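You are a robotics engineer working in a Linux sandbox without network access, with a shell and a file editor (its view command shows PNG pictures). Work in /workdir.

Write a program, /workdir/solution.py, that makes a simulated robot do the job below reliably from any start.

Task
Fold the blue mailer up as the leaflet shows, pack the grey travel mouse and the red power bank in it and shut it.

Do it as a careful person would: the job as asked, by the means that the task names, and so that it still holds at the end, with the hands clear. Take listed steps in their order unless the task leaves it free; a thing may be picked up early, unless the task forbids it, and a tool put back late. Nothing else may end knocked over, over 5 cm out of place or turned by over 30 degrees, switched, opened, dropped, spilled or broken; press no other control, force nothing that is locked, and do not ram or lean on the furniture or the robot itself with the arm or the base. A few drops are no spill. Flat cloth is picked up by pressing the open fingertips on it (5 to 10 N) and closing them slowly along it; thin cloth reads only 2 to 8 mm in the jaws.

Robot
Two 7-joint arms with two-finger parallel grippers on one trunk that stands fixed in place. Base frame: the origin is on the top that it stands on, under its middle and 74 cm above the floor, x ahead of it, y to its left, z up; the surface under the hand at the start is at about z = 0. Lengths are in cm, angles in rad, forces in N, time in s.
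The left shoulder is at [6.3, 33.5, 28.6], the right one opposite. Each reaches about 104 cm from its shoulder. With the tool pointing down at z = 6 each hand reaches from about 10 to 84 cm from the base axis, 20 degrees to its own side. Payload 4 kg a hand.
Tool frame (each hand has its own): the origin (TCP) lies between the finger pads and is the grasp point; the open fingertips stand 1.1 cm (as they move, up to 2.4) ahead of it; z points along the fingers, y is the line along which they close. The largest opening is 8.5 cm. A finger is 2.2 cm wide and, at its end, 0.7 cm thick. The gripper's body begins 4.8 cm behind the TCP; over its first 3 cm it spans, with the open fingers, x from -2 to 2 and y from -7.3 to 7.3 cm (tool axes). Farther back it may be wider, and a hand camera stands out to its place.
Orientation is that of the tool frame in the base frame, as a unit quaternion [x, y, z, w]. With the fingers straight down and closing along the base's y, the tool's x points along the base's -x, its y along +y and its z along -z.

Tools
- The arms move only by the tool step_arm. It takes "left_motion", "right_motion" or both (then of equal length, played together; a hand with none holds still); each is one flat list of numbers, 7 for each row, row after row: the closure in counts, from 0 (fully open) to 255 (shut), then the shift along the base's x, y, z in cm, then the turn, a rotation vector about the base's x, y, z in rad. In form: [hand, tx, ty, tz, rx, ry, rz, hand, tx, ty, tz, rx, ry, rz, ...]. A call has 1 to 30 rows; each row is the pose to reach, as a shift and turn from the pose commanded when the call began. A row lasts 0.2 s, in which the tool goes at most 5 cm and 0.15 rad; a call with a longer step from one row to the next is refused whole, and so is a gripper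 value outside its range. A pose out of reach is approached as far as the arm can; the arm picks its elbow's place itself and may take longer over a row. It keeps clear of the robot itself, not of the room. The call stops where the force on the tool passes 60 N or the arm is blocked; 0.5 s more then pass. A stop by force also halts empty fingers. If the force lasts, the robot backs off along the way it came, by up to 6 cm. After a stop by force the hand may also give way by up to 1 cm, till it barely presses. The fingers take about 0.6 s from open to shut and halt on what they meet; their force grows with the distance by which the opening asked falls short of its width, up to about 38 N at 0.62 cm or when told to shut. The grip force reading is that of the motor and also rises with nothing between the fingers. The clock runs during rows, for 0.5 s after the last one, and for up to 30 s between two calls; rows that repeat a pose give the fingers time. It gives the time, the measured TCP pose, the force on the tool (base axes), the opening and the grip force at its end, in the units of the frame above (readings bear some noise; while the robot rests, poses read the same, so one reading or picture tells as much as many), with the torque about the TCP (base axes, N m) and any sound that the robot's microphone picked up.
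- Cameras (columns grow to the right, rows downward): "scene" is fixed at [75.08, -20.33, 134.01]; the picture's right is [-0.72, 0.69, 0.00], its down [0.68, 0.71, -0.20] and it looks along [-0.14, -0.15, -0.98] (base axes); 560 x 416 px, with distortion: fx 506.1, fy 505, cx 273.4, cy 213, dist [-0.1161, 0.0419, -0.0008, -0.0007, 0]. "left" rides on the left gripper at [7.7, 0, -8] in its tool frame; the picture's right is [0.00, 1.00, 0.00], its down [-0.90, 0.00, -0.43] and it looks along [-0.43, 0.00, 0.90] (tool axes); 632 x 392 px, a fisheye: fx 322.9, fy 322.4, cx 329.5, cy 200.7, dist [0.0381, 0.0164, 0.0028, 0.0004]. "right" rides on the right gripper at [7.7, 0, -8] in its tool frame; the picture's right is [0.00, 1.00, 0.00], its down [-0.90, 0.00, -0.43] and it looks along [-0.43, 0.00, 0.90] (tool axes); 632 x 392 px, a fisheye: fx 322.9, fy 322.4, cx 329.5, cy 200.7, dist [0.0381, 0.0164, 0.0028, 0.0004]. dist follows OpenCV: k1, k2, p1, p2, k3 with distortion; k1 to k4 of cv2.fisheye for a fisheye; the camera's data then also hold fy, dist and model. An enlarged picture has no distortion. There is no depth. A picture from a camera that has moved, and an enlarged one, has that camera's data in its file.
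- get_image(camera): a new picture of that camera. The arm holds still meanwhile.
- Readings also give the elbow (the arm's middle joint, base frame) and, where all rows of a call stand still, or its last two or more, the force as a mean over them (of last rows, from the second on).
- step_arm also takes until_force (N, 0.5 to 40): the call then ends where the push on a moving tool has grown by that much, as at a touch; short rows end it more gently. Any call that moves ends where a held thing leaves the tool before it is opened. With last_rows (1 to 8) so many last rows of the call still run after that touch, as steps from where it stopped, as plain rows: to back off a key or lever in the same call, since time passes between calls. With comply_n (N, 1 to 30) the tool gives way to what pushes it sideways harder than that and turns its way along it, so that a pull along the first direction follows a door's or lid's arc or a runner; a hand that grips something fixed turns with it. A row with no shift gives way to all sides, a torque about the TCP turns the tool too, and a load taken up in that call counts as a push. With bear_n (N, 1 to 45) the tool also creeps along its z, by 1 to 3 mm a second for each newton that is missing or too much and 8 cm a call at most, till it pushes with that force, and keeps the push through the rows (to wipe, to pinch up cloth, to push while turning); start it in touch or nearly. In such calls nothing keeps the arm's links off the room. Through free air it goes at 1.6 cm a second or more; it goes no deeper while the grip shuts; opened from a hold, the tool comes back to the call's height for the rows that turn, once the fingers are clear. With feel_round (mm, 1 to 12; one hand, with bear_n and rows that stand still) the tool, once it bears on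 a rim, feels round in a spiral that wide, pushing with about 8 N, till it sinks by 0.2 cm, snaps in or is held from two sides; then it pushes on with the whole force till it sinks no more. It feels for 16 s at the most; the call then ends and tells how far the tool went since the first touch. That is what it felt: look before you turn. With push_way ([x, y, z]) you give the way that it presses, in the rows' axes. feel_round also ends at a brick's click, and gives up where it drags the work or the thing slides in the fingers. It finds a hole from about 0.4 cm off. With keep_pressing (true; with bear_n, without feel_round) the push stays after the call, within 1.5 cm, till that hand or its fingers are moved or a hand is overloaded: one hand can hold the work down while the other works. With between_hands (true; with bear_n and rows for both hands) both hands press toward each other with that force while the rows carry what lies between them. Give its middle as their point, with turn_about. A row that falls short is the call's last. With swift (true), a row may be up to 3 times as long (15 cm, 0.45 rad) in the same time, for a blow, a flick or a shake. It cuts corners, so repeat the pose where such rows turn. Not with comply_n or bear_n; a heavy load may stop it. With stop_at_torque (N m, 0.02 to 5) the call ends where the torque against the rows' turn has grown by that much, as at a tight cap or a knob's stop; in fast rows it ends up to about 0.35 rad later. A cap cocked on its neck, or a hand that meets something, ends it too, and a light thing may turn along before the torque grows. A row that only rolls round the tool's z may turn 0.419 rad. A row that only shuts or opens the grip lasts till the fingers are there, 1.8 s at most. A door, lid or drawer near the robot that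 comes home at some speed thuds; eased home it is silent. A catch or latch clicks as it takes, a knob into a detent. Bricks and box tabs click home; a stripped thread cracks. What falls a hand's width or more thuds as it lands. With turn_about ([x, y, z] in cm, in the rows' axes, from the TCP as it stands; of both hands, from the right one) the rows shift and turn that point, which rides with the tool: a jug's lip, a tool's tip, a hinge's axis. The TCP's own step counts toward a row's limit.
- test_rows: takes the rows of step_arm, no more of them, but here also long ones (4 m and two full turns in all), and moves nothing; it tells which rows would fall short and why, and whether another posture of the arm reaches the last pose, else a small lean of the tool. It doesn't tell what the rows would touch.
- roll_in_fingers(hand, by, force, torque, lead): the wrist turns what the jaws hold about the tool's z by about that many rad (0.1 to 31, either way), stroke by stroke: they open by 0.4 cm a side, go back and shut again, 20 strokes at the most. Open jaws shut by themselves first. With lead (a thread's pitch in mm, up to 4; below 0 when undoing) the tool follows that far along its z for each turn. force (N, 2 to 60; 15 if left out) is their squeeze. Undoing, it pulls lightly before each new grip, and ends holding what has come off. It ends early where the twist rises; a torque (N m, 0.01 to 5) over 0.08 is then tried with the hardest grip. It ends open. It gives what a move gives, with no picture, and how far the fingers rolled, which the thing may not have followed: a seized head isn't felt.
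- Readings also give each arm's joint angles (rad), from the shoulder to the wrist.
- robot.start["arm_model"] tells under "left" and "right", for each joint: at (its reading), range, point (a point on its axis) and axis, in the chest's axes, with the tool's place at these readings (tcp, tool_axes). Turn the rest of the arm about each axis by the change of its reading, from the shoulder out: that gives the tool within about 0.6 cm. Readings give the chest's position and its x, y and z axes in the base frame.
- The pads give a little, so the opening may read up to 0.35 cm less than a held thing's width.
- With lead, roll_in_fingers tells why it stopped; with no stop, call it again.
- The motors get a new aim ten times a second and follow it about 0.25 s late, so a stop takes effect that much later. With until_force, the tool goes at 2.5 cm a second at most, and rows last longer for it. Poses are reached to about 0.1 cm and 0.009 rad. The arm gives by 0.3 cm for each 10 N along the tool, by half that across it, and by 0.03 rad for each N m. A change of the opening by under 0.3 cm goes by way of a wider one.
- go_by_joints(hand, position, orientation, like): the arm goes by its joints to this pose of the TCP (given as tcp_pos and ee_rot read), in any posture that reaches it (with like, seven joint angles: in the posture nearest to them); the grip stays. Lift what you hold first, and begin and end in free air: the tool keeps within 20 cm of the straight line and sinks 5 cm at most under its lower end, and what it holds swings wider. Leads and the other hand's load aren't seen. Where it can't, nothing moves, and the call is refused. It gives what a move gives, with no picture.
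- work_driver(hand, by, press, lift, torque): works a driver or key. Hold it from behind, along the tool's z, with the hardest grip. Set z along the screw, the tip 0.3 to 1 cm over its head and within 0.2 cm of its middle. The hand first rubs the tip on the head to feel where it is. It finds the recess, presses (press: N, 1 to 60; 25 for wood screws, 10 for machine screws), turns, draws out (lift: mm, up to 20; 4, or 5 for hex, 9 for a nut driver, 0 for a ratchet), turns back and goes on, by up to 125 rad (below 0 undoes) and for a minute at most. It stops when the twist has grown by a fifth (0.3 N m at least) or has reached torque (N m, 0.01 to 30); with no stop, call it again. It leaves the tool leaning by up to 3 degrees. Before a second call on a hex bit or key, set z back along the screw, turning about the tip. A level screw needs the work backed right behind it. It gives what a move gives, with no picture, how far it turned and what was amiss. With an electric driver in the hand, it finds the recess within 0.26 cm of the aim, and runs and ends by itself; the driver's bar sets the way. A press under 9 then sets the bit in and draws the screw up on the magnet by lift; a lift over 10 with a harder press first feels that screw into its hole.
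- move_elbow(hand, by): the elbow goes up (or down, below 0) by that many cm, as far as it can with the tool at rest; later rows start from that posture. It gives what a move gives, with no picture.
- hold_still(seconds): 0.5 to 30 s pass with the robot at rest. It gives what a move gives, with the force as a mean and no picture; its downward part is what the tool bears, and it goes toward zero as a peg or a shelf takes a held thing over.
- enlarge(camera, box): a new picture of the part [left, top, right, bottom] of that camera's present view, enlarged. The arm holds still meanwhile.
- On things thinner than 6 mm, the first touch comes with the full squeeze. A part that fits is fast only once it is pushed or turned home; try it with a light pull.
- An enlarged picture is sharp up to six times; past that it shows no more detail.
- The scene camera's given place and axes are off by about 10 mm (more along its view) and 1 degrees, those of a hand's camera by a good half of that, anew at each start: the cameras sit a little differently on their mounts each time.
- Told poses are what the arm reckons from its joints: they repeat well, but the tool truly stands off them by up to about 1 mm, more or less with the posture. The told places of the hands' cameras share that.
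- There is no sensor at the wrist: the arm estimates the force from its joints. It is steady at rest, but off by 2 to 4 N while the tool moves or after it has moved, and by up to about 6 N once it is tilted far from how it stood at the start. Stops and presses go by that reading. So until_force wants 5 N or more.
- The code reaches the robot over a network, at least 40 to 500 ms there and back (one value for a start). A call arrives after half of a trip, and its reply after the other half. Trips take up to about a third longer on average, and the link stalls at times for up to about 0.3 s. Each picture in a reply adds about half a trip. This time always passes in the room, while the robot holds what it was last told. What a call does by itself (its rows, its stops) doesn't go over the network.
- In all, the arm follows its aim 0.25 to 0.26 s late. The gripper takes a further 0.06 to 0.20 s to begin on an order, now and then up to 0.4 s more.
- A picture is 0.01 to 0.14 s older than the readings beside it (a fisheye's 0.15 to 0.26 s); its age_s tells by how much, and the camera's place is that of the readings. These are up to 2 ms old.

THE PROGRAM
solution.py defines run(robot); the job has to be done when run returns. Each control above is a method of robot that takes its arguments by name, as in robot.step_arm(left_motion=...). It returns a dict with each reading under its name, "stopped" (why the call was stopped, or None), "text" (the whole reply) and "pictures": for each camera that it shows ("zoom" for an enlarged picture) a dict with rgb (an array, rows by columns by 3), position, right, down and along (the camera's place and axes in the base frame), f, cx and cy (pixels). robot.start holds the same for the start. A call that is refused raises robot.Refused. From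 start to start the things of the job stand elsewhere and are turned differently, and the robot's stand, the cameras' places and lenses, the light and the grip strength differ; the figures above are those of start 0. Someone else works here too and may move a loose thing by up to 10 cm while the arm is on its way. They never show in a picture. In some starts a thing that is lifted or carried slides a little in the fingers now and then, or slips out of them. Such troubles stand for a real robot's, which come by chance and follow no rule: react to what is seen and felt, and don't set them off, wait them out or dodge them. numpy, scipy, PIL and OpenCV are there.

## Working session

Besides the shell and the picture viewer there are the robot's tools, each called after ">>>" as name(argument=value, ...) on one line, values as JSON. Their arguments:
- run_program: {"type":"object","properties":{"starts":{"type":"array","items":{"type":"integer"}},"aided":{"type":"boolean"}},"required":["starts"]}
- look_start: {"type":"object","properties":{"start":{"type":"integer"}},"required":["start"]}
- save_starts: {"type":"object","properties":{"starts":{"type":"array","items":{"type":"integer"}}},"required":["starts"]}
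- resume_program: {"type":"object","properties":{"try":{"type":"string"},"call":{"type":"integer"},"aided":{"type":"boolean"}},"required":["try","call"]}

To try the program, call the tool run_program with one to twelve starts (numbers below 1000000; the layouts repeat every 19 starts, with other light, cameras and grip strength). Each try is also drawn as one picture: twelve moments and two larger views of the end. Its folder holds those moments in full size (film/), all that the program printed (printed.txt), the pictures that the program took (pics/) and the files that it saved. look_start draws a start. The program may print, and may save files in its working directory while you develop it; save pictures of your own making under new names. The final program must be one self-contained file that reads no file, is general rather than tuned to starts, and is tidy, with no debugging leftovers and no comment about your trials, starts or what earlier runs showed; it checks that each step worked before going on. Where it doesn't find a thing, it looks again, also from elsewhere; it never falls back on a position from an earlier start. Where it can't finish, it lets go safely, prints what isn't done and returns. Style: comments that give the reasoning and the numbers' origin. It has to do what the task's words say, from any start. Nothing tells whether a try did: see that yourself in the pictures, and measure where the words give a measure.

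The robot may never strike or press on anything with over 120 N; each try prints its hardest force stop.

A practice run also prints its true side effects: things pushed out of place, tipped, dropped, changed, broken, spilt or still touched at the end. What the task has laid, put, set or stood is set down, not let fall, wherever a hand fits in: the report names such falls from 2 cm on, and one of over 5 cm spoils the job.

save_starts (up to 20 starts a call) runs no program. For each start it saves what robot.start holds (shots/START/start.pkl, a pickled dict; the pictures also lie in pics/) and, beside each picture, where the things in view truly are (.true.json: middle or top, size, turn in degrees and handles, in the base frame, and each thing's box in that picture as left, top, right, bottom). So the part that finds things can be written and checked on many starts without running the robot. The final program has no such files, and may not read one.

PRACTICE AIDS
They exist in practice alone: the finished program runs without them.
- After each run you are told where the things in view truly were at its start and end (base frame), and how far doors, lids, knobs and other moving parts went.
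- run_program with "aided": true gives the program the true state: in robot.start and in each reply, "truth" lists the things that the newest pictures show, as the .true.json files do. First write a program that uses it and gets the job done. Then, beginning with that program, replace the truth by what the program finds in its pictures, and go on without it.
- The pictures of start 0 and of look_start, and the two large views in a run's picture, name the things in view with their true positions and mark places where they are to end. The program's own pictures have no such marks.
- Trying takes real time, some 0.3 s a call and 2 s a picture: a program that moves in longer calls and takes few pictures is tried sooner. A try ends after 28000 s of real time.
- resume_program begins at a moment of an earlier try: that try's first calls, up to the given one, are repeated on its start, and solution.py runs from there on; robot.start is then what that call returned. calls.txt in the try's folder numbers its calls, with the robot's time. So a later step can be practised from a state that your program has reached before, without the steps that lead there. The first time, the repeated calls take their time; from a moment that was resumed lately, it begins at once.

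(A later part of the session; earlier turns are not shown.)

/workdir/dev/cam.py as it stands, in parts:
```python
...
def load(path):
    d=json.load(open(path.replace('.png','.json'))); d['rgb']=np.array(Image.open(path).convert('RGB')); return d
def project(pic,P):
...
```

```bash
cd /workdir; cat dev/st2.py; cat dev/arm.py; cat dev/draw.py; cat mk.sh; cat sx.py; cat dev/e.py
```

```text
BOX = {'front': 90, 'back': 90}
def leave_end(b, s):
    h = WORK[s]; R = tilt(0, 0, -Y)
    b.go(**{h: [(b.tip(h, False), R, 2.5)] * 2 + [((s * 9.5, -1.5, 10), R, 2.5), ((s * 20, -4, 14), R, 2.5)]}); b.sync(h)
def st_tuck(b):
    def grip(a, gap, back=0):
        fold = {**BOX, 'tuck': a}; R = frames(fold)['tuck'][0]
        T = aim(R @ rot(Z, 8) @ -X, R @ Y)
        return spot(fold, 'tuck', 5.0, 26.3) - back * T[:, 2], T, gap
    p, R, g = grip(0, 4, 14)
    b.go(left=[((22, 0, 19), tilt(45, 0, -Y), 4), (p, R, g)]); b.show('beside')
    b.go(left=[grip(0, 4), grip(0, 0), grip(0, 0)]); b.show('pinch')
    b.go(left=[grip(a, 0) for a in range(10, 111, 10)], step=1); b.show('turned', 'scene')
    b.go(left=[grip(a, 0) for a in (95, 80, 65, 55)] + [grip(55, 3), grip(55, 3), grip(55, 3, 14)], step=2); b.show('rel', 'scene')
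def wing_way(s, a, gap=None, r=3.8):
    n = SIDE[s] + ' wing'; R = tilt(68, OUT[s], Z)
    B = spot({**BOX, n: a}, n, s * (8.7 + r), 17.4, 0)
    if a < 90: B = B + Y * 0.7 * math.cos(math.radians(a))
    g = max(6.05 - B[1], 0 if a > 90 else 4.2) if gap is None else gap
    return (B + Y * g / 2 + V(s * 0.4 * math.sin(math.radians(a)), 0, 0), R, g)
def st_wing(b, s):
    h = WORK[s]; p, R, g = wing_way(s, 0)
    b.go(**{h: [((s * 22, 3, 16), R, g), ((s * 21, 12, 14), R, g), (p + Y * 2.5, R, g)]}); b.show('behind')
    for part in ((0, 15, 30, 45), (60, 75, 90), (105, 120, 135, 150, 165)):
        b.go(**{h: [wing_way(s, a) for a in part]}, step=0.7); b.show('wing%d' % part[-1])
    p, R, g = wing_way(s, 180); p[1] = 5.8
    b.go(**{h: [(p, R, 0)] * 4}); b.show('flat')
    b.go(**{h: [(p, R, 1), (p - 1.5 * Y, R, 5), (p - 1.5 * Y - 14 * R[:, 2], R, 5)]}, step=2); b.show('rel', 'scene')
def hold_end(b, s):
    h = WORK[s]; R = tilt(0, 0, -Y); W = lambda z, g: ((s * 9.5, -1.5, z), R, g)
    b.go(**{h: [((s * 20, -4, 16), R, 3), W(10, 3), W(3, 3), W(3, 0), W(3, 0), W(2.6, 0)]}); b.show('hold')
def st_roll(b, s):
    h = WORK[s]; name = SIDE[s] + ' outer'
    b.go(**{h: [push_way(name, s * 16, 0, tilt(70, OUT[s], -Y), a) for a in (40, 55, 70, 86)]}, step=1)
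    p, R, g = roll_way(s, 15, 5, 1.2, 3)
    b.go(**{h: [(p + V(s * 1.2, 0, 0), R, g)]}, step=1); b.show('open')
    for part in (((15, 5, 1.2, 3), (35, 5, 1.2, 3), (55, 5, 1.4, 3)), ((70, 8, 2.2, 3), (75, 20, 3.3), (75, 40, 3.9), (75, 60, 4)), ((72, 80, 3.7), (68, 100, 3.3), (66, 112, 3.1))):
        ok = b.go(**{h: [roll_way(s, *a) for a in part]}, step=0.5); fine(b, s, 'roll%d' % sum(part[-1][:2]))
        if not ok or b.force(h)[2] > 25: raise Halt()
    R = tilt(0, 0, -Y); W = lambda z, g: ((s * 9.5, 0, z), R, g)
    b.go(**{h: [W(3.3, 0)] * 4}); fine(b, s, 'shut')
    b.go(**{h: [W(1.1, 0)]}, step=0.3); fine(b, s, 'drag')
    if 'click' not in b.r['text']: raise Halt()
    b.go(**{h: [W(1.6, 0), W(1.6, 2.5), W(1.6, 2.5), W(8, 2.5)]})
    b.go(**{h: [W(8, 0), W(8, 0), W(7, 0)]})
    b.go(**{h: [W(5.8, 0)]}, step=0.3); fine(b, s, 'home')
    b.go(**{h: [W(8, 0), W(8, 2.5), W(8, 2.5)]})
def roll_at(s, top, inner, r, lam):
    n = SIDE[s]; B = spot({n + ' outer': 90, n + ' top': top, n + ' inner': inner}, n + ' inner', s * (16.82 + r), 0, 0)
    a = math.radians(lam); g = max(1.2, (10.05 - s * B[0]) / math.cos(a))
    return (B + g / 2 * V(s * math.cos(a), 0, -math.sin(a)), tilt(lam, OUT[s], -Y), g)
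def st_roll(b, s):
    h = WORK[s]; name = SIDE[s] + ' outer'
    b.go(**{h: [push_way(name, s * x, 0, tilt(70, OUT[s], -Y), a) for a, x in ((25, 20.5), (45, 20.5), (65, 20.5), (78, 19), (86, 18))]}, step=1); fine(b, s, 'raise')
    for part in (((5, 0, 1.8, 72), (30, 0, 1.8, 65)), ((60, 0, 2, 55), (85, 5, 2.8, 40)), ((95, 20, 3.3, 20), (95, 35, 4, 5), (95, 52, 5.6, 0))):
        ok = b.go(**{h: [roll_at(s, *a) for a in part]}, step=0.5); fine(b, s, 'roll%d' % sum(part[-1][:2]))
        if not ok or b.force(h)[2] > 25: raise Halt()
    R = tilt(0, 0, -Y); W = lambda z, g: ((s * (10.05 - max(g, 1) / 2), 0, z), R, g)
    b.go(**{h: [W(1.3, g) for g in (3.5, 3, 2.5, 2, 1.5, 1, 0, 0, 0)]}); fine(b, s, 'shut')
    if 'click' not in b.r['text']:
        b.go(**{h: [W(-0.9, 0)]}, step=0.3); fine(b, s, 'drag')
    if 'click' not in b.r['text']: raise Halt()
    b.go(**{h: [W(1.0, 0), W(1.0, 2.5), W(1.0, 2.5), W(8, 2.5)]})
    b.go(**{h: [W(8, 0), W(8, 0), W(7, 0)]})
    b.go(**{h: [W(5.8, 0)]}, step=0.3); fine(b, s, 'home')
    b.go(**{h: [W(8, 0), W(8, 2.5), W(8, 2.5)]})
def hold_end(b, s):
    h = WORK[s]; R = tilt(20, -90, -Y); W = lambda up, g: (V(s * 9.5, -2.5, 3) - up * R[:, 2], R, g)
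    b.go(**{h: [((s * 20, -6, 14), R, 3), W(7, 3), W(0, 3), W(0, 0), W(0, 0), W(-0.4, 0)]}); b.show('hold')
def unhold_end(b, s):
    h = WORK[s]; R = tilt(20, -90, -Y); W = lambda up, g: (V(s * 9.5, -2.5, 3) - up * R[:, 2], R, g)
    b.go(**{h: [W(0, 0), W(0, 3), W(0, 3), W(7, 3), ((s * 20, -6, 14), R, 3)]})
def st_wing(b, s):
    h = WORK[s]; p, R, g = wing_way(s, 0)
    b.go(**{h: [((s * 22, 3, 16), R, g), ((s * 21, 12, 14), R, g), (p + Y * 2.5, R, g)]})
    b.go(**{h: [wing_way(s, a) for a in range(0, 166, 15)]}, step=0.7); b.show('wing165')
    p, R, g = wing_way(s, 180); p[1] = 5.8
    b.go(**{h: [(p, R, 0)] * 4}); b.show('flat')
    b.go(**{h: [wing_way(s, a, r=4.2) for a in (165, 150, 135, 120, 110, 100, 95, 90, 85, 80)]}, step=0.5); b.show('eased')
    p, R, g = wing_way(s, 80)
    b.go(**{h: [(p - 0.5 * Y - 12 * R[:, 2], R, g + 1)]}); b.show('rel', 'scene')
def lid_grip(L, T, d, r, x=-1, more=0, lean=None):
    fold = {**BOX, 'lid': L, 'tuck': T}
    A = spot(fold, 'lid', x, 23.67 - d, 0); B = spot(fold, 'tuck', x, 23.67 + r, 0)
    g = np.linalg.norm(A - B) + more
    if lean is None: lean = math.degrees(math.atan2(B[2] - A[2], A[1] - B[1]))
    else: g = more
    a = math.radians(lean)
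    return (A + g / 2 * V(0, -math.cos(a), math.sin(a)), tilt(lean, 90, -X), g)
def st_close(b):
    R = tilt(25, 0, X); W = lambda z: ((10.4, 0, z), R, 6)
    b.go(left=[((20, -2, 14), R, 6), W(9), W(7)]); b.go(left=[W(5.6)], step=0.5); b.show('top held')
    p, R, g = lid_grip(-8, 45, 3, 3, more=8.5, lean=26)
    b.go(right=[((-20, 2, 26), R, g), (p - 10 * R[:, 2], R, g), (p, R, g)]); b.show('astride')
    b.go(right=[lid_grip(L, 45, 3, 3, more=8.5, lean=26) for L in (0, 15, 30, 42)], step=1); b.show('lid42', 'scene')
    for part in (((45, 45, 3.3, 3.3), (48, 65, 3.5, 3.3)), ((52, 90, 4, 3.3), (58, 115, 4.5, 3.2)), ((65, 111, 4.5, 2.9), (72, 106, 4.5, 2.6))):
        b.go(right=[lid_grip(*a) for a in part], step=0.5); b.show('v%d' % part[-1][0])
    b.go(right=[lid_grip(L, 0, 4.5, 0, more=7, lean=l) for L, l in ((73, -8), (80, 0), (86, 0))], step=0.5); b.show('lid86')
    b.go(right=[lid_grip(92, 0, 4.5, 0, more=7, lean=0)], step=0.3); b.show('lid92')
    p, R, g = lid_grip(90, 0, 4.5, 0, more=7, lean=0)
    b.go(right=[(p + 6 * Z, R, g)], step=1); b.show('off', 'scene')
    b.go(right=[((-15, 0, 20), R, g)], left=[W(14)]); b.show('free', 'scene')
def tuck_at(L, T, r, x=0, gap=None):
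    fold = {**BOX, 'lid': L, 'tuck': T}; B = spot(fold, 'tuck', x, 23.67 + r, 0)
    if L + T < 90: B = B + Y * 0.7
    H = spot(fold, 'lid', x, 23.67, 0)
    g = gap or float(np.clip(H[1] + (H[2] - B[2]) * math.tan(math.radians(L)) - B[1], 5.0, 8.0))
    return (B + Y * g / 2, tilt(0, 0, -X), g)
def st_close(b):
    R = tilt(60, 12, Y)
    p = b.tip('left'); b.go(left=[(p + 16 * Z, b.ori('left'), 0)]); b.jump('left', ((12, 6, 32), R, 0)); b.go(left=[((10, 13, 25), R, 0), ((-1.5, 11, 4.5), R, 0), ((-1.5, 7.2, 4.5), R, 0)]); b.show('stop')
    p, R, g = tuck_at(0, 45, 3.3, gap=6.5)
    b.go(right=[((-20, 2, 26), R, g), (p + 4 * Z, R, g), (p + 0.5 * Z, R, g)]); b.show('above')
    for part in (((0, 50), (0, 65), (5, 75)), ((20, 80), (35, 88))):
        b.go(right=[tuck_at(*a, 3.3, gap=6.5) for a in part], step=0.7); b.show('v%d' % part[-1][0])
    for part in (((48, 100, 3.3), (58, 113, 3.2)), ((65, 110, 2.9), (72, 106, 2.4))):
        b.go(right=[tuck_at(*a) for a in part], step=0.5); b.show('v%d' % part[-1][0])
    b.go(right=[lid_grip(L, 0, 5.5, 0, x=0, more=7.5, lean=0) for L in (73, 80, 86)], step=0.5); b.show('lid86')
    b.go(right=[lid_grip(94, 0, 5.5, 0, x=0, more=7.5, lean=0)], step=0.3); b.show('lid92')
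    p, R, g = lid_grip(90, 0, 5.5, 0, x=0, more=7.5, lean=0)
    b.go(right=[(p + 6 * Z, R, g)], step=1); b.show('off', 'scene')
def tuck_at(L, T, r, lean=0, gap=6.5, dy=0):
    fold = {**BOX, 'lid': L, 'tuck': T}; B = spot(fold, 'tuck', 0, 23.67 + r, 0) + Y * (dy + (0.7 if L + T < 90 else 0))
    R = tilt(lean, -90, -X); a = math.radians(lean)
    return (B + V(0, math.cos(a), math.sin(a)) * gap / 2, R, gap)
def st_close(b):
    z = V(-.54, -.54, -.64); R = tool(z, V(.64, 0, -.54))
    if R[1, 0] < 0: R = R @ rot(Z, 180)
    p = b.tip('left'); b.go(left=[(p + 16 * Z, b.ori('left'), 5)]); b.jump('left', ((12, 6, 32), R, 5)); b.go(left=[((10, 14, 25), R, 5), ((0, 11, 3.6), R, 5), ((0, 7.2, 3.6), R, 5)]); b.show('stop')
    p, R, g = tuck_at(0, 45, 2.8)
    b.go(right=[((-20, 2, 26), R, g), (p + 4 * Z, R, g), (p + 0.5 * Z, R, g)])
    for a in ((0, 50), (0, 65), (5, 75), (12, 78), (20, 82), (33, 92)):
        b.go(right=[tuck_at(*a, 2.8)], step=0.7); b.show('v%d' % a[0])
    for part in (((43, 105, 2.9, 5, 6, .3), (52, 122, 3, 10, 5.5, .7)), ((60, 118, 3, 10, 5.5, .7), (67, 113, 3, 10, 5.5, .7))):
        b.go(right=[tuck_at(*a) for a in part], step=0.5); b.show('v%d' % part[-1][0])
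    b.go(right=[lid_grip(L, 0, d, 0, x=0, more=g, lean=l) for L, d, g, l in ((70, 5, 5.2, -8), (73, 5, 6.5, 0), (80, 5, 7, 0), (86, 5, 7, 0))], step=0.5); b.show('lid86')
    b.go(right=[lid_grip(96, 0, 5, 0, x=0, more=7, lean=0)], step=0.3); b.show('lid92')
    p, R, g = lid_grip(90, 0, 5, 0, x=0, more=7, lean=0)
    b.go(right=[(p + 6 * Z, R, g)], step=1); b.show('off', 'scene')
class Arm:
    """One arm's kinematics, from the model that the robot tells at the start."""
    def __init__(s, start, hand):
        m = start['arm_model'][hand]; s.hand = hand
        s.chest = V(*start['chest position'])
        s.at, s.lim = V(*m['at']), np.array(m['range'])
        s.point = np.array(m['point']) + s.chest
        s.axis = np.array([unit(a) for a in m['axis']])
        s.tcp = V(*m['tcp']) + s.chest
        s.R = Ro.from_matrix(np.array(m['tool_axes']).T).as_matrix()
    def fk(s, q):
        turns = Ro.from_rotvec(s.axis * (q - s.at)[:, None]).as_matrix()
        R, t, pts, axes = np.eye(3), np.zeros(3), [], []
        for p, a, T in zip(s.point, s.axis, turns):
            pts.append(R @ p + t); axes.append(R @ a)
            t = t + R @ (p - T @ p); R = R @ T
        return R @ s.tcp + t, R @ s.R, np.array(pts), np.array(axes)
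    def swivel(s, pts):
        u = unit(pts[5] - pts[1]); up = unit(Z - u * u[2]); e = pts[3] - pts[1]
        return math.atan2(e @ np.cross(up, u), e @ up)
    def solve(s, p, R, swivel, q):
        q = np.array(q, float)
        for _ in range(60):
            p0, R0, pts, axes = s.fk(q); sw = s.swivel(pts)
            e = np.r_[(p - p0) / 30, Ro.from_matrix(R @ R0.T).as_rotvec(), 0.3 * (math.radians(swivel) - sw)]
            if np.abs(e).max() < 1e-3: return q
            J = np.zeros((7, 7)); J[:3] = np.cross(axes, p0 - pts).T / 30; J[3:6] = axes.T
            for i in range(4):
                moved = pts.copy(); moved[i + 1:] += 1e-4 * np.cross(axes[i], pts[i + 1:] - pts[i])
                if i == 0: moved[1] = pts[1] + 1e-4 * np.cross(axes[0], pts[1] - pts[0])
                J[6, i] = 0.3 * (s.swivel(moved) - sw) / 1e-4
            d = J.T @ np.linalg.solve(J @ J.T + 1e-4 * np.eye(7), e)
            q += d * min(1, 0.4 / np.abs(d).max()); q[3] = max(q[3], 0.05)
        return None
    def posture(s, p, R, swivel=0):
        """Joint angles for a TCP pose, elbow up and swung to the arm's left by swivel degrees."""
        w = p - 31 * R[:, 2] - s.point[1]
        best = None
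        for bend in (1.2, -0.6):
            q = V(0, 0.7, 0, 1.2, 0, bend, 0); q[0] = math.atan2(w[1], w[0]) * s.axis[0][2]
            q = s.solve(p, R, swivel, q)
            if q is None: continue
            q = (q + math.pi) % (2 * math.pi) - math.pi
            flip = (q + V(0, 0, 0, 0, math.pi, -2 * q[5], math.pi) + math.pi) % (2 * math.pi) - math.pi
            for c in (q, flip):
                room = np.minimum(c - s.lim[:, 0], s.lim[:, 1] - c).min()
                if best is None or room > best[0] + 1e-3: best = (room, c)
            break
        return best
def hand_boxes(gap):
    """boxes (corner arrays) of the gripper in the tool frame"""
    a = ahead(gap); h = gap / 2; out = []
    def prism(pts, x0, x1): out.append(np.array([(x, y, z) for x in (x0, x1) for y, z in pts]))
    rect = lambda y0, y1, z0, z1: [(y0, z0), (y1, z0), (y1, z1), (y0, z1)]
    k = 6.1 + 1.2 * min(1, gap / 8.5); kz = -6.2 - 3 * gap / 8.5
    for s in (1, -1):
        prism(rect(s * h, s * (h + .7), a, a - 3.7), -1.1, 1.1)
        prism(rect(s * h, s * (h + 1.3), a - .7, a - 5), -1.0, 1.0)
        prism([(s * (h + .5), a - 4.2), (s * (h + 3.2), a - 4.3), (s * k, kz), (s * 3, -8.5)], -1.4, 1.4)
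        prism([(s * h, a - 4.2), (s * (h + 1), a - 4.2), (s * 1.8, -8), (s * .7, -8)], -1.95, 1.95)
    prism([(-1.5, -4.8), (1.5, -4.8), (4.2, -8), (-4.2, -8)], -2, 2)
    prism(rect(-3.7, 3.7, -9.8, -35), -3.7, 3.7)
    prism(rect(-1.7, 1.7, -8.2, -12.3), -5.4, -3.3)
    prism(rect(-2, 2, -8.3, -12), 6, 9.6)
    prism(rect(-4, 4, -13.6, -16.5), 3.5, 7.7)
    return out
def snap(b, label):
    """practice: side views of the true state"""
    b.truth(); m = b.T.get('blue mailer')
    b.fold_true = getattr(b, 'fold_true', {})
    for k, n in TRUE.items():
        if n in b.T: b.fold_true[k] = b.T[n]['now']
    fr = frames(b.fold_true)
    Rm, tm = np.eye(3), np.zeros(3)
    if m:
        src = [(0, 0, .15)]; dst = [m['centre']]
        for k, n in TRUE.items():
            if n in b.T and k in ('front', 'back', 'left outer', 'right outer'):
                src.append((*PANELS[k][1], .15)); dst.append(b.T[n]['pivot'])
        src = np.array(src, float); dst = (np.array(dst) - b.o) @ b.F
        if len(src) >= 3 and np.linalg.matrix_rank(src - src.mean(0), 0.1) == 2 and m['tilt'] > 0:
            Rm = Ro.align_vectors(dst - dst.mean(0), src - src.mean(0))[0].as_matrix()
        else: Rm = b.F.T @ rot(Z, m['yaw'])
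        tm = dst.mean(0) - Rm @ src.mean(0)
    k = 11; im = np.full((300, 1320, 3), 255, np.uint8)
    views = [(lambda p: np.c_[260 + k * p[:, 0], 275 - k * p[:, 2]], 0, 520), (lambda p: np.c_[200 + k * p[:, 1], 275 - k * p[:, 2]], 520, 950), (lambda p: np.c_[185 + 7 * p[:, 0], 190 - 7 * p[:, 1]], 950, 1320)]
    for f, u0, u1 in views:
        v = np.full((300, u1 - u0, 3), 255, np.uint8)
        if u0 < 900: cv2.line(v, (0, 275), (600, 275), (150, 150, 150))
        for h, col in (('left', (0, 150, 0)), ('right', (0, 0, 220))):
            p, R = b.meas(h)
            for box in hand_boxes(b.r[h + '_finger_gap']):
                q = f((box @ R.T + p - b.o) @ b.F)
                cv2.polylines(v, [cv2.convexHull((q * 16).astype(np.int32))], True, col, 1, cv2.LINE_AA, 4)
        for name, (_, _, _, pts) in PANELS.items():
            R, t = fr[name]; q = f((np.c_[pts, np.full(len(pts), .15)] @ R.T + t) @ Rm.T + tm)
            cv2.polylines(v, [(q * 16).astype(np.int32)], True, (200, 80, 0), 1, cv2.LINE_AA, 4)
        im[:, u0:u1] = v; im[:, u0] = 0
    cv2.putText(im, label, (5, 15), 0, .5, (0, 0, 0)); im[-1] = 0
    b.nsnap = getattr(b, 'nsnap', 0) + 1
    cv2.imwrite('snap_%03d_%s.png' % (b.nsnap, label.replace(' ', '_')), im)
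# usage: [S=runs/NNN_startK/name] sh mk.sh files...
{ if [ -n "$S" ]; then echo "STATE = '$(base64 -w0 $S.pkl)'"; else echo "STATE = None"; fi; cat dev/base.py dev/arm.py dev/model.py dev/draw.py "$@"; } > solution.py; python3 -m py_compile solution.py
# python3 sx.py RUN labels -> pics/s.png : enlarged x-z views (left half if no R arg)
import sys,glob,cv2,numpy as np
d=sorted(glob.glob('runs/%03d_*'%int(sys.argv[1])))[0]; fs=sorted(glob.glob(d+'/snap_*.png'))
x0={'L':60,'R':220,'Y':600}[sys.argv[2]]
sel=[f for f in fs if any(f.endswith('_'+a+'.png') or (a.isdigit() and 'snap_%03d'%int(a) in f) for a in sys.argv[3:])][-6:]
t=[cv2.resize(cv2.imread(f)[0:290,x0:x0+250],None,fx=1.4,fy=1.4) for f in sel]
while len(t)%3: t.append(t[0]*0+255)
cv2.imwrite('pics/s.png',np.vstack([np.hstack(t[i:i+3]) for i in range(0,len(t),3)])); print([f.split('/')[-1] for f in sel])
def main(b):
    b.show('resumed')
    st_close(b)
```

View /workdir/start0/pics/000_scene.png

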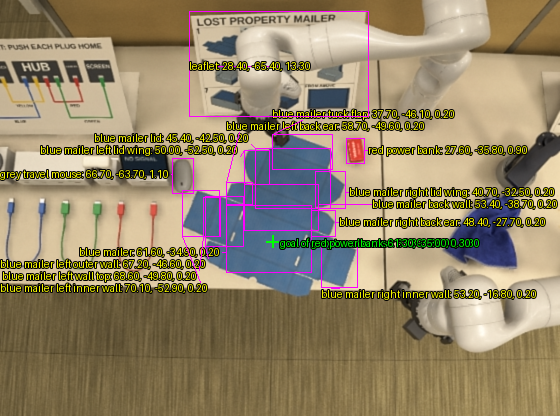

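```bash
cd /workdir; ls runs/050*/ runs/050*/pics | head -70; cat runs/050*/printed.txt | head -40; python3 - <<'E'
import json
d=json.load(open('shots/0/pics/000_scene.true.json')) if __import__('os').path.exists('shots/0/pics/000_scene.true.json') else None
import glob
print(glob.glob('shots/0/pics/*'))
print(json.dumps(d)[:3500])
E
```

```text
runs/050_start17/:
calls.txt
film
film.png
pics
printed.txt
snap_088_resumed.png
snap_089_stop.png
snap_090_v0.png
snap_091_v0.png
snap_092_v5.png
snap_093_v12.png
snap_094_v20.png
snap_095_v33.png
snap_096_v52.png
snap_097_v67.png
snap_098_lid86.png
snap_099_lid92.png
snap_100_off.png
solution.py

runs/050_start17/pics:
207_scene.json
207_scene.png
227_scene.json
227_scene.png
resumed:  |M 0.0,0.0,0.2 y+0 t0 |L 20.1,-6.2,14.0 F1,-3,1 g3.0 s57 q42,-142,-101,126
  >> left hand out of reach, approached as far as the arm can: row 5 (row 5: joint 6 at its end (1 is at the shoulder); short by 1.4 cm and 0.0 rad)
stop:  |M 0.0,0.0,0.2 y+0 t0 |L -0.1,7.2,3.6 F0,-2,-2 g5.0 s37 q114,136,60,-12
  >> right hand out of reach, approached as far as the arm can: row 1
  elbow raised -26 -22
v0:  |M 0.0,0.0,0.2 y+0 t0 |R 0.0,7.8,19.8 F1,0,1 g6.5 s4 q114,-4,57,-103
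v0: tf=57 |M 0.0,0.0,0.2 y+0 t0 |R -0.0,7.4,19.2 F1,1,2 g6.5 s4 q114,-4,55,-103
v5: l=7 tf=68 |M -0.0,-0.1,0.2 y+0 t0 |R 0.0,6.1,18.5 F0,1,2 g6.5 s5 q113,-5,55,-101
v12: bw=91 l=12 tf=72 |M -0.0,-0.8,0.2 y+0 t0 |R -0.0,3.9,17.9 F0,1,5 g6.5 s6 q110,-6,54,-99
v20: l=19 tf=79 |M -0.0,-0.8,0.2 y+0 t0 |R 0.0,2.4,16.9 F-2,1,4 g6.5 s6 q109,-7,54,-98
v33: l=32 tf=92 |M 0.1,-0.8,0.2 y+0 t0 |R 0.0,0.4,14.8 F0,-0,6 g6.5 s7 q107,-9,51,-96
v52: l=50 tf=115 |M 0.0,0.5,0.2 y-1 t0 |R -0.0,-0.6,11.3 F1,-3,6 g5.6 s9 q98,-12,60,-93
v67: l=61 tf=110 |M 0.0,0.4,0.2 y-1 t0 |R 0.0,-1.6,8.7 F0,-2,8 g5.7 s9 q96,-13,59,-91
lid86: l=80 tf=98 |M -0.0,-0.7,0.2 y+0 t0 |R 0.0,-4.1,7.2 F3,1,7 g7.1 s9 q103,-13,44,-91
lid92: l=91 tf=88 |M -0.0,-0.8,0.2 y+0 t0 |R 0.0,-4.1,6.2 F-0,2,10 g7.2 s9 q104,-14,42,-91
off:  |M -0.0,-0.7,0.2 y+0 t0 |R -0.0,-4.1,12.5 F0,0,0 g7.1 s9 q100,-11,52,-93
['shots/0/pics/000_scene.png', 'shots/0/pics/000_left.json', 'shots/0/pics/000_left.png', 'shots/0/pics/000_scene.json', 'shots/0/pics/000_scene.true.json', 'shots/0/pics/000_right.true.json', 'shots/0/pics/000_right.png', 'shots/0/pics/000_left.true.json', 'shots/0/pics/000_right.json']
{"time_s": 0.0, "things": [{"name": "blue mailer", "centre": [61.6, -34.9, 0.2], "size": [19.6, 11.8, 0.3], "yaw": 115.0, "tilt": 0, "foot_top_z": [0.0, 0.3], "box": [226, 205, 311, 272]}, {"name": "grey travel mouse", "centre": [66.7, -63.7, 1.1], "size": [5.4, 9.4, 2.2], "yaw": -40.0, "tilt": 0, "foot_top_z": [0.0, 2.2], "box": [172, 158, 193, 193]}, {"name": "blue mailer inside", "top": [61.3, -35.0, 0.3], "size": [15.2, 9.1], "yaw": 115.0}, {"name": "red power bank", "centre": [27.6, -35.8, 0.9], "size": [6.6, 4.2, 1.8], "yaw": -127.0, "tilt": 0, "foot_top_z": [0.0, 1.8], "box": [346, 138, 364, 163]}, {"name": "blue mailer left lid wing",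 "centre": [50.0, -52.5, 0.2], "handles": [[49.9, -55.1, 0.2]], "moves": "turns", "axis": [-0.91, -0.42, 0.0], "pivot": [49.2, -50.3, 0.2], "now": 0.0, "shut_open": [90.0, 0.0], "box": [244, 150, 269, 184]}, {"name": "blue mailer lid", "centre": [45.4, -42.5, 0.2], "moves": "turns", "axis": [-0.42, 0.91, 0.0], "pivot": [50.6, -40.0, 0.2], "now": -0.0, "shut_open": [90.0, 0.0], "box": [255, 148, 330, 208]}, {"name": "blue mailer left back ear", "centre": [58.7, -49.6, 0.2], "handles": [[59.9, -51.3, 0.2]], "moves": "turns", "axis": [-0.91, -0.42, 0.0], "pivot": [57.4, -47.3, 0.2], "now": 0.0, "shut_open": [90.0, 0.0], "box": [226, 182, 252, 204]}, {"name": "blue mailer tuck flap", "centre": [37.7, -46.1, 0.2], "handles": [[35.9, -46.9, 0.2]], "moves": "turns", "axis": [-0.42, 0.91, 0.0], "pivot": [40.2, -44.9, 0.2], "now": -0.0, "shut_open": [90.0, 0.0], "box": [272, 134, 332, 169]}, {"name": "leaflet", "centre": [28.4, -65.4, 13.3], "size": [42.0, 19.3, 26.5], "yaw": 138.0, "tilt": 0, "foot_top_z": [0.0, 26.5], "box": [189, 11, 368, 116]}, {"name": "blue mailer back wall", "centre": [53.4, -38.7, 0.2], "moves": "turns", "axis": [-0.42, 0.91, 0.0], "pivot": [56.3, -37.4, 0.2], "now": -0.0, "shut_open": [90.0, 0.0], "box": [244, 184, 318, 230]}, {"name": "blue mailer left outer wall", "centre": [67.2, -46.6, 0.2], "moves": "turns", "axis": [-0.91, -0.42, 0.0], "pivot": [65.8, -43.8, 0.2], "now": -0.0, "shut_open": [90.0, 0.0], "box": [205, 196, 243, 246]}, {"name": "blue mailer right lid wing", "centre": [40.7, -32.5, 0.2], "handles": [[38.6, -31.0, 0.2]], "moves": "turns", "axis": [0.91, 0.42, 0.0], "pivot": [41.9, -34.5, 0.2], "now": 0.0, "shut_open": [90.0, 0.0], "box": [315, 171, 345, 208]}, {"name": "blue mailer left wall top", "centre": [68.6, -49.8, 0.2], "moves": "turns",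 "axis": [-0.91, -0.42, 0.0], "pivot": [68.5, -49.5, 0.2], "now": 0.0, "shut_open": [90.0, 0.0], "box": [203, 197, 220, 236]}, {"name": "blue mailer left inner wall", "centre": [70.1, -52.9, 0.2], "handles": [[71.1, -55.0, 0.2]], "moves": "turns", "axis": [-0.91, -0.42, 0.0], "pivot": [68.8, -50.1, 0.2], "now": 0.0, "shut_open": [90.0, 0.0], "box": [182, 190, 219, 236]}, {"name": "blue mailer right back ear", "centre": [48.4, -27.7, 0.2], "handles": [[47.9, -25.6, 0.2]], "moves": "turns", "axis": [0.91, 0.42, 0.0], "pivot": [49.4, -30.1, 0.2], "now": 0.0, "shut_open": [90.0, 0.0], "box": [311, 210, 335, 236]}, {"name": "blue mailer right inner wall", "centre": [53.2, -16.8, 0.2], "handles": [[52.2, -14.7, 0.2]], "moves": "turns", "axis": [0.91, 0.42, 0.0], "pivot": [54.5, -19.7, 0.2], "now": 0.0, "shut_open": [90.0, 0.0], "box": [321, 241, 357, 287]}]}
```

```bash
cd /workdir; cat > dev/lay.py <<'E'
import json,glob,pickle,numpy as np
def things(k):
    T={}
    for f in glob.glob('shots/%d/pics/*.true.json'%k):
        for t in json.load(open(f))['things']: T[t['name']]=t
    return T
un=lambda p:((-p[0]+p[1])/2**.5,(p[0]+p[1])/2**.5)
if __name__=='__main__':
  for k in range(19):
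    T=things(k); s=pickle.load(open('shots/%d/start.pkl'%k,'rb'))
    f=lambda n:'%5.0f %4.0f y%4.0f'%(*un(T[n]['centre']),T[n]['yaw'])
    c=s['pictures']['scene']['position']
    print('%2d M%s |b%s |m%s |leaf%s |cam %4.0f %3.0f %3.0f|L %3.0f %3.0f %3.0f R %3.0f %3.0f %3.0f'%(k,f('blue mailer'),f('red power bank'),f('grey travel mouse'),f('leaflet'),*un(c),c[2],*un(s['left_tcp_pos']),s['left_tcp_pos'][2],*un(s['right_tcp_pos']),s['right_tcp_pos'][2]), np.round(s['chest position'],1)[2])
E
python3 dev/lay.py
```

```text
 0 M  -68   19 y 115 |b  -45   -6 y-127 |m  -92    2 y -40 |leaf  -66  -26 y 138 |cam  -67  39 134|L -39  38  33 R -70  -2  27 28.6
 1 M  -71   16 y 133 |b  -42   -9 y 177 |m  -90   -6 y 103 |leaf  -61  -27 y 137 |cam  -40  24  95|L -30  23  28 R -62 -10  33 28.6
 2 M  -63   20 y 165 |b  -44   -2 y 162 |m  -89   -8 y-164 |leaf  -70  -26 y 138 |cam  -70  40  96|L -30  23  24 R -75  -8  24 28.6
 3 M  -71   17 y 124 |b  -46   -4 y   8 |m  -91   -2 y 105 |leaf  -62  -28 y 135 |cam  -50  23  97|L -38  26  26 R -75  -8  23 28.6
 4 M  -70   16 y 125 |b  -45    2 y-106 |m  -88   -3 y  98 |leaf  -70  -27 y 132 |cam  -54  33  99|L -27  26  34 R -68 -10  31 28.6
 5 M  -67   15 y 127 |b  -46  -13 y 129 |m  -86   -2 y   2 |leaf  -77  -28 y 135 |cam  -70  27 104|L -27  26  27 R -74 -13  27 28.6
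 6 M  -72   16 y 120 |b  -44   -3 y 144 |m  -89   -4 y-171 |leaf  -69  -25 y 134 |cam  -69  43  95|L -39  38  30 R -67  -1  34 28.6
 7 M  -66   15 y 106 |b  -38    2 y  38 |m  -88   -5 y 164 |leaf  -63  -25 y 131 |cam -115  52  65|L -44  32  30 R -78  -9  29 28.6
 8 M  -70   17 y 116 |b  -45  -11 y  67 |m  -89   -5 y  12 |leaf  -61  -27 y 134 |cam  -50  22  98|L -29  24  25 R -69  -3  33 28.6
 9 M  -63   20 y 125 |b  -43   -1 y  42 |m  -94   -7 y -76 |leaf  -62  -27 y 134 |cam  -67  25 102|L -27  26  25 R -62  -7  32 28.6
10 M  -65   16 y 129 |b  -50  -14 y-174 |m  -88   -7 y  82 |leaf  -77  -25 y 135 |cam  -76  41  99|L -27  26  23 R -63  -3  32 28.6
11 M  -61   13 y 142 |b  -43    0 y -22 |m  -89    3 y 146 |leaf  -64  -27 y 135 |cam  -91  31  96|L -38  38  31 R -75  -8  28 28.6
12 M  -65   13 y 103 |b  -39    4 y-160 |m  -90    1 y  60 |leaf  -68  -25 y 137 |cam  -65  38  96|L -40  37  33 R -75  -8  26 28.6
13 M  -63   16 y 126 |b  -40   -6 y  16 |m  -91   -1 y 171 |leaf  -68  -26 y 133 |cam  -50  35  96|L -38  26  31 R -68  -1  32 28.6
14 M  -70   17 y 125 |b  -39    1 y -32 |m  -86   -6 y 156 |leaf  -63  -27 y 136 |cam  -68  39  93|L -37  27  34 R -59  -3  34 28.6
15 M  -66   16 y 142 |b  -46   -1 y-138 |m  -88   -4 y  92 |leaf  -67  -27 y 133 |cam  -45  34  95|L -27  26  28 R -76  -9  28 28.6
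16 M  -65   20 y 130 |b  -45   -1 y-137 |m  -89    3 y  35 |leaf  -63  -27 y 136 |cam  -72  27 100|L -43  33  32 R -69  -9  26 28.6
17 M  -57   13 y 147 |b  -43   -5 y   0 |m  -93   -7 y  25 |leaf  -78  -27 y 137 |cam  -72  31  97|L -44  32  30 R -74 -11  32 28.6
18 M  -61   20 y 146 |b  -46   -9 y  34 |m  -88   -5 y -47 |leaf  -75  -26 y 133 |cam  -67  35 104|L -27  26  27 R -76 -15  28 28.6
```

```bash
cd /workdir; python3 - <<'E'
import cv2,numpy as np
ims=[cv2.imread('shots/%d/pics/000_right.png'%k) for k in (0,12,13,7)]
ims=[cv2.resize(i,(632,392)) for i in ims]
cv2.imwrite('pics/a.png',np.vstack([np.hstack(ims[:2]),np.hstack(ims[2:])]))
E
```

```text
(no output)
```

View /workdir/pics/a.png

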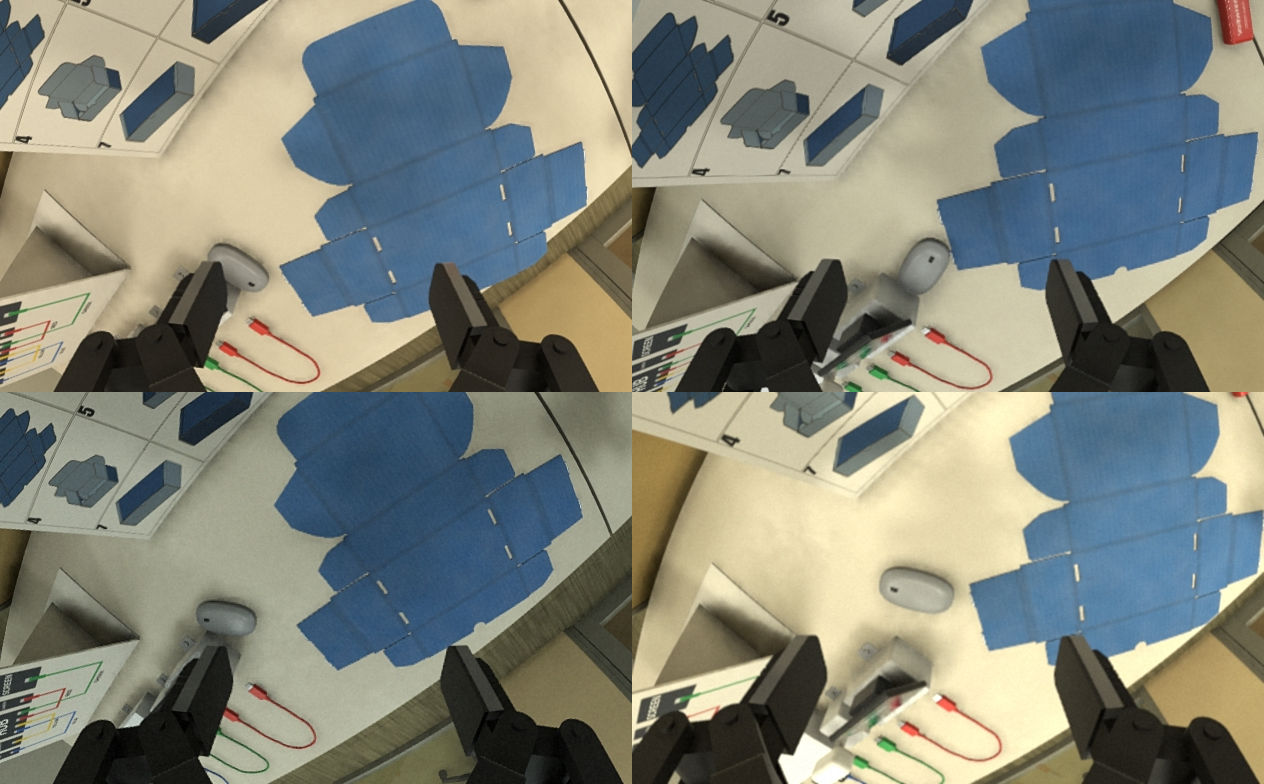

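```bash
cd /workdir
cat > solution.py <<'E'
import numpy as np, math
from scipy.spatial.transform import Rotation as Ro
def run(robot):
    def T(u,n,z): return np.array([(n-u)/2**.5,(n+u)/2**.5,z])
    def aim(z,c):
        z=z/np.linalg.norm(z); x=c-z*(z@c); x/=np.linalg.norm(x); return np.column_stack([x,np.cross(z,x),z])
    for p,t,c in ((T(-82,-2,22),T(-93,0,0),T(0,1,0)),(T(-84,10,20),T(-93,0,0),T(0,1,0))):
        R=aim(t-p,c)
        r=robot.go_by_joints(hand='right',position=p.tolist(),orientation=Ro.from_matrix(R).as_quat().tolist())
        robot.get_image(camera='right')
E
```

```text
(no output)
```

>>> run_program(starts=[0])

```text
start 0: the program ran to its end; ended at 13 s after 4 calls; force stops 0; side effects: none; picture: runs/051_start0/film.png
truly, at the start (base frame, cm): blue mailer middle [61.6, -34.9, 0.2], turned 115.0 degrees; grey travel mouse middle [66.7, -63.7, 1.1], turned -40.0 degrees; blue mailer inside top [61.3, -35.0, 0.3], turned 115.0 degrees; red power bank middle [27.6, -35.8, 0.9], turned -127.0 degrees; blue mailer left lid wing middle [50.0, -52.5, 0.2], turned to 0.0 degrees (shut 90.0, open 0.0); blue mailer lid middle [45.4, -42.5, 0.2], turned to -0.0 degrees (shut 90.0, open 0.0); blue mailer left back ear middle [58.7, -49.6, 0.2], turned to 0.0 degrees (shut 90.0, open 0.0); blue mailer tuck flap middle [37.7, -46.1, 0.2], turned to -0.0 degrees (shut 90.0, open 0.0); leaflet middle [28.4, -65.4, 13.3], turned 138.0 degrees; blue mailer back wall middle [53.4, -38.7, 0.2], turned to -0.0 degrees (shut 90.0, open 0.0); blue mailer left outer wall middle [67.2, -46.6, 0.2], turned to -0.0 degrees (shut 90.0, open 0.0); blue mailer right lid wing middle [40.7, -32.5, 0.2], turned to 0.0 degrees (shut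 90.0, open 0.0); blue mailer left wall top middle [68.6, -49.8, 0.2], turned to 0.0 degrees (shut 90.0, open 0.0); blue mailer left inner wall middle [70.1, -52.9, 0.2], turned to 0.0 degrees (shut 90.0, open 0.0); blue mailer right back ear middle [48.4, -27.7, 0.2], turned to 0.0 degrees (shut 90.0, open 0.0); blue mailer right inner wall middle [53.2, -16.8, 0.2], turned to 0.0 degrees (shut 90.0, open 0.0)
truly, at the end (base frame, cm): blue mailer middle [61.6, -34.9, 0.2], turned 115.0 degrees; grey travel mouse middle [66.7, -63.7, 1.1], turned -40.0 degrees; blue mailer inside top [61.3, -35.0, 0.3], turned 115.0 degrees; red power bank middle [27.6, -35.8, 0.9], turned -127.0 degrees; blue mailer left wall top middle [68.6, -49.8, 0.2], turned to 0.0 degrees (shut 90.0, open 0.0); blue mailer left inner wall middle [70.1, -52.9, 0.2], turned to 0.0 degrees (shut 90.0, open 0.0); blue mailer left outer wall middle [67.2, -46.6, 0.2], turned to -0.0 degrees (shut 90.0, open 0.0); blue mailer left back ear middle [58.7, -49.6, 0.2], turned to 0.0 degrees (shut 90.0, open 0.0); blue mailer left front ear middle [74.9, -42.1, 0.2], turned to -0.0 degrees (shut 90.0, open 0.0); red plug middle [78.8, -62.1, 0.6], turned 135.0 degrees; blue mailer left lid wing middle [50.0, -52.5, 0.2], turned to 0.0 degrees (shut 90.0, open 0.0); blue mailer back wall middle [53.4, -38.7, 0.2], turned to -0.0 degrees (shut 90.0, open 0.0); blue mailer front wall middle [69.8, -31.0, 0.2], turned to 0.0 degrees (shut 90.0, open 0.0); blue mailer lid middle [45.4, -42.5, 0.2], turned to -0.0 degrees (shut 90.0, open 0.0); red lead middle [89.1, -58.1, 0.3]; red plug middle [85.1, -68.4, 0.6], turned 135.0 degrees
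truly, parts that move: blue mailer left lid wing turns from 90 (shut) to 0 (open) degrees: 0 at the start, 0 to 0 on the way, 0 at the end; blue mailer lid turns from 90 (shut) to 0 (open) degrees: -0 at the start, -0 to -0 on the way, -0 at the end; blue mailer left back ear turns from 90 (shut) to 0 (open) degrees: 0 at the start, 0 to 0 on the way, 0 at the end; blue mailer tuck flap turns from 90 (shut) to 0 (open) degrees: -0 at the start, -0 to -0 on the way, -0 at the end; blue mailer back wall turns from 90 (shut) to 0 (open) degrees: -0 at the start, -0 to -0 on the way, -0 at the end; blue mailer left outer wall turns from 90 (shut) to 0 (open) degrees: -0 at the start, -0 to -0 on the way, -0 at the end; blue mailer right lid wing turns from 90 (shut) to 0 (open) degrees: 0 at the start, 0 to 0 on the way, 0 at the end; blue mailer left wall top turns from 90 (shut) to 0 (open) degrees: 0 at the start, 0 to 0 on the way, 0 at the end
```

```bash
cd /workdir; ls runs/051*/pics; python3 - <<'E'
import cv2,numpy as np,glob
f=sorted(glob.glob('runs/051*/pics/*_right.png'))
print(f)
ims=[cv2.imread(x) for x in f[-2:]]
cv2.imwrite('pics/a.png',np.hstack(ims))
E
```

```text
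000_left.json
000_left.png
000_right.json
000_right.png
000_scene.json
000_scene.png
003_right.json
003_right.png
005_right.json
005_right.png
['runs/051_start0/pics/000_right.png', 'runs/051_start0/pics/003_right.png', 'runs/051_start0/pics/005_right.png']
```

View /workdir/pics/a.png

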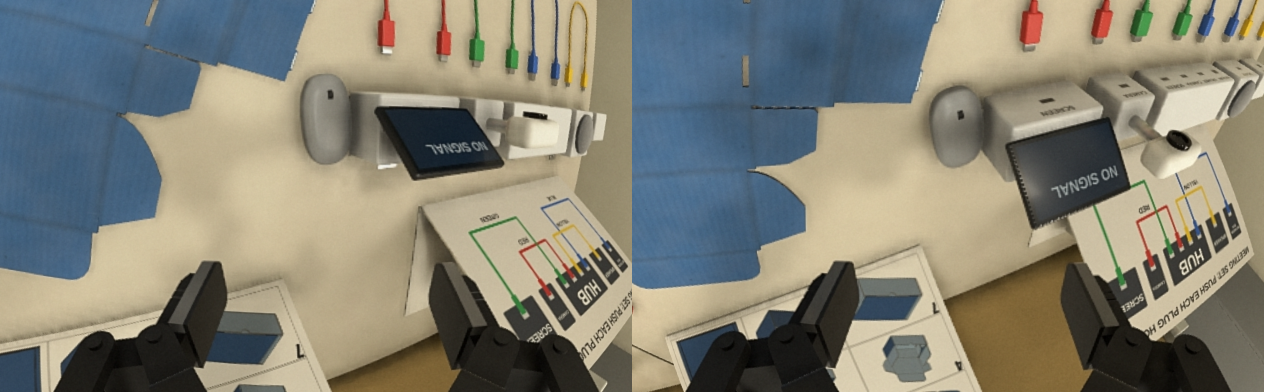

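```bash
cd /workdir; python3 - <<'E'
import sys; sys.path.insert(0,'dev')
from cam import *
from scipy.optimize import least_squares
a=load('runs/051_start0/pics/003_right.png'); b=load('runs/051_start0/pics/005_right.png')
for name,p,q in (('disp top L',(410,180),(398,228)),('disp top R',(505,165),(498,188)),('disp bot L',(377,107),(375,143)),('box front foot L',(352,93),(353,96)),('box top front L',(372,93),(376,118)),('wheel',(331,95),(328,115))):
    r=least_squares(lambda P:np.r_[project(a,P)-p,project(b,P)-q],[66,-64,3]); P=r.x
    print(name,np.round([(-P[0]+P[1])/2**.5,(P[0]+P[1])/2**.5,P[2]],1),np.round(r.fun,0))
E
```

```text
disp top L [-94.2  -2.2  11.7] [ 1.  0. -1. -0.]
disp top R [-106.4   -2.1   12.1] [ 0. -0. -0. -0.]
disp bot L [-94.5   2.9   6.2] [-1. -0.  1.  0.]
box front foot L [-95.4   3.9   0.2] [-1. -0.  1.  0.]
box top front L [-95.4   4.    4.4] [ 1.  0. -1. -0.]
wheel [-92.    3.8   2.1] [-1. -0.  1.  0.]
```

```bash
cd /workdir
cat > solution.py <<'E'
import numpy as np, math
from scipy.spatial.transform import Rotation as Ro
def run(robot):
    def T(u,n,z): return np.array([(n-u)/2**.5,(n+u)/2**.5,z])
    def aim(z,c):
        z=z/np.linalg.norm(z); x=c-z*(z@c); x/=np.linalg.norm(x); return np.column_stack([x,np.cross(z,x),z])
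    def show(l,r):
        m=[t for t in r['truth'] if 'mouse' in t['name']]
        print(l,r['right_tcp_pos'],r['right_contact_force'],r['stopped'],[(t['centre'],t['yaw'],t['tilt']) for t in m])
    a=math.radians(40)
    R=aim(T(-math.sin(a),0,-math.cos(a)),T(-1,0,0))
    low=T(-92.2-1.0,2.1,2.1); tip=low+1.1*R[:,0]; p=tip-2.4*R[:,2]
    r=robot.go_by_joints(hand='right',position=(p+T(8,0,12)).tolist(),orientation=Ro.from_matrix(R).as_quat().tolist())
    r=robot.step_arm(right_motion=[x for k in (1,2,3,4) for x in (255,*T(-2*k,0,-2.7*k),0,0,0)])
    r=robot.get_image(camera='right'); show('over',r)
    r=robot.step_arm(right_motion=[x for k in range(1,8) for x in (255,*T(0,0,-.2*k),0,0,0)]); show('on',r)
    for _ in range(3):
        r=robot.step_arm(right_motion=[x for k in range(1,5) for x in (255,*T(.5*k,0,0),0,0,0)]); show('drag',r)
    r=robot.step_arm(right_motion=[x for k in range(1,5) for x in (255,*T(0,0,2*k),0,0,0)]); 
    r=robot.get_image(camera='right'); show('up',r)
E
```

```text
(no output)
```

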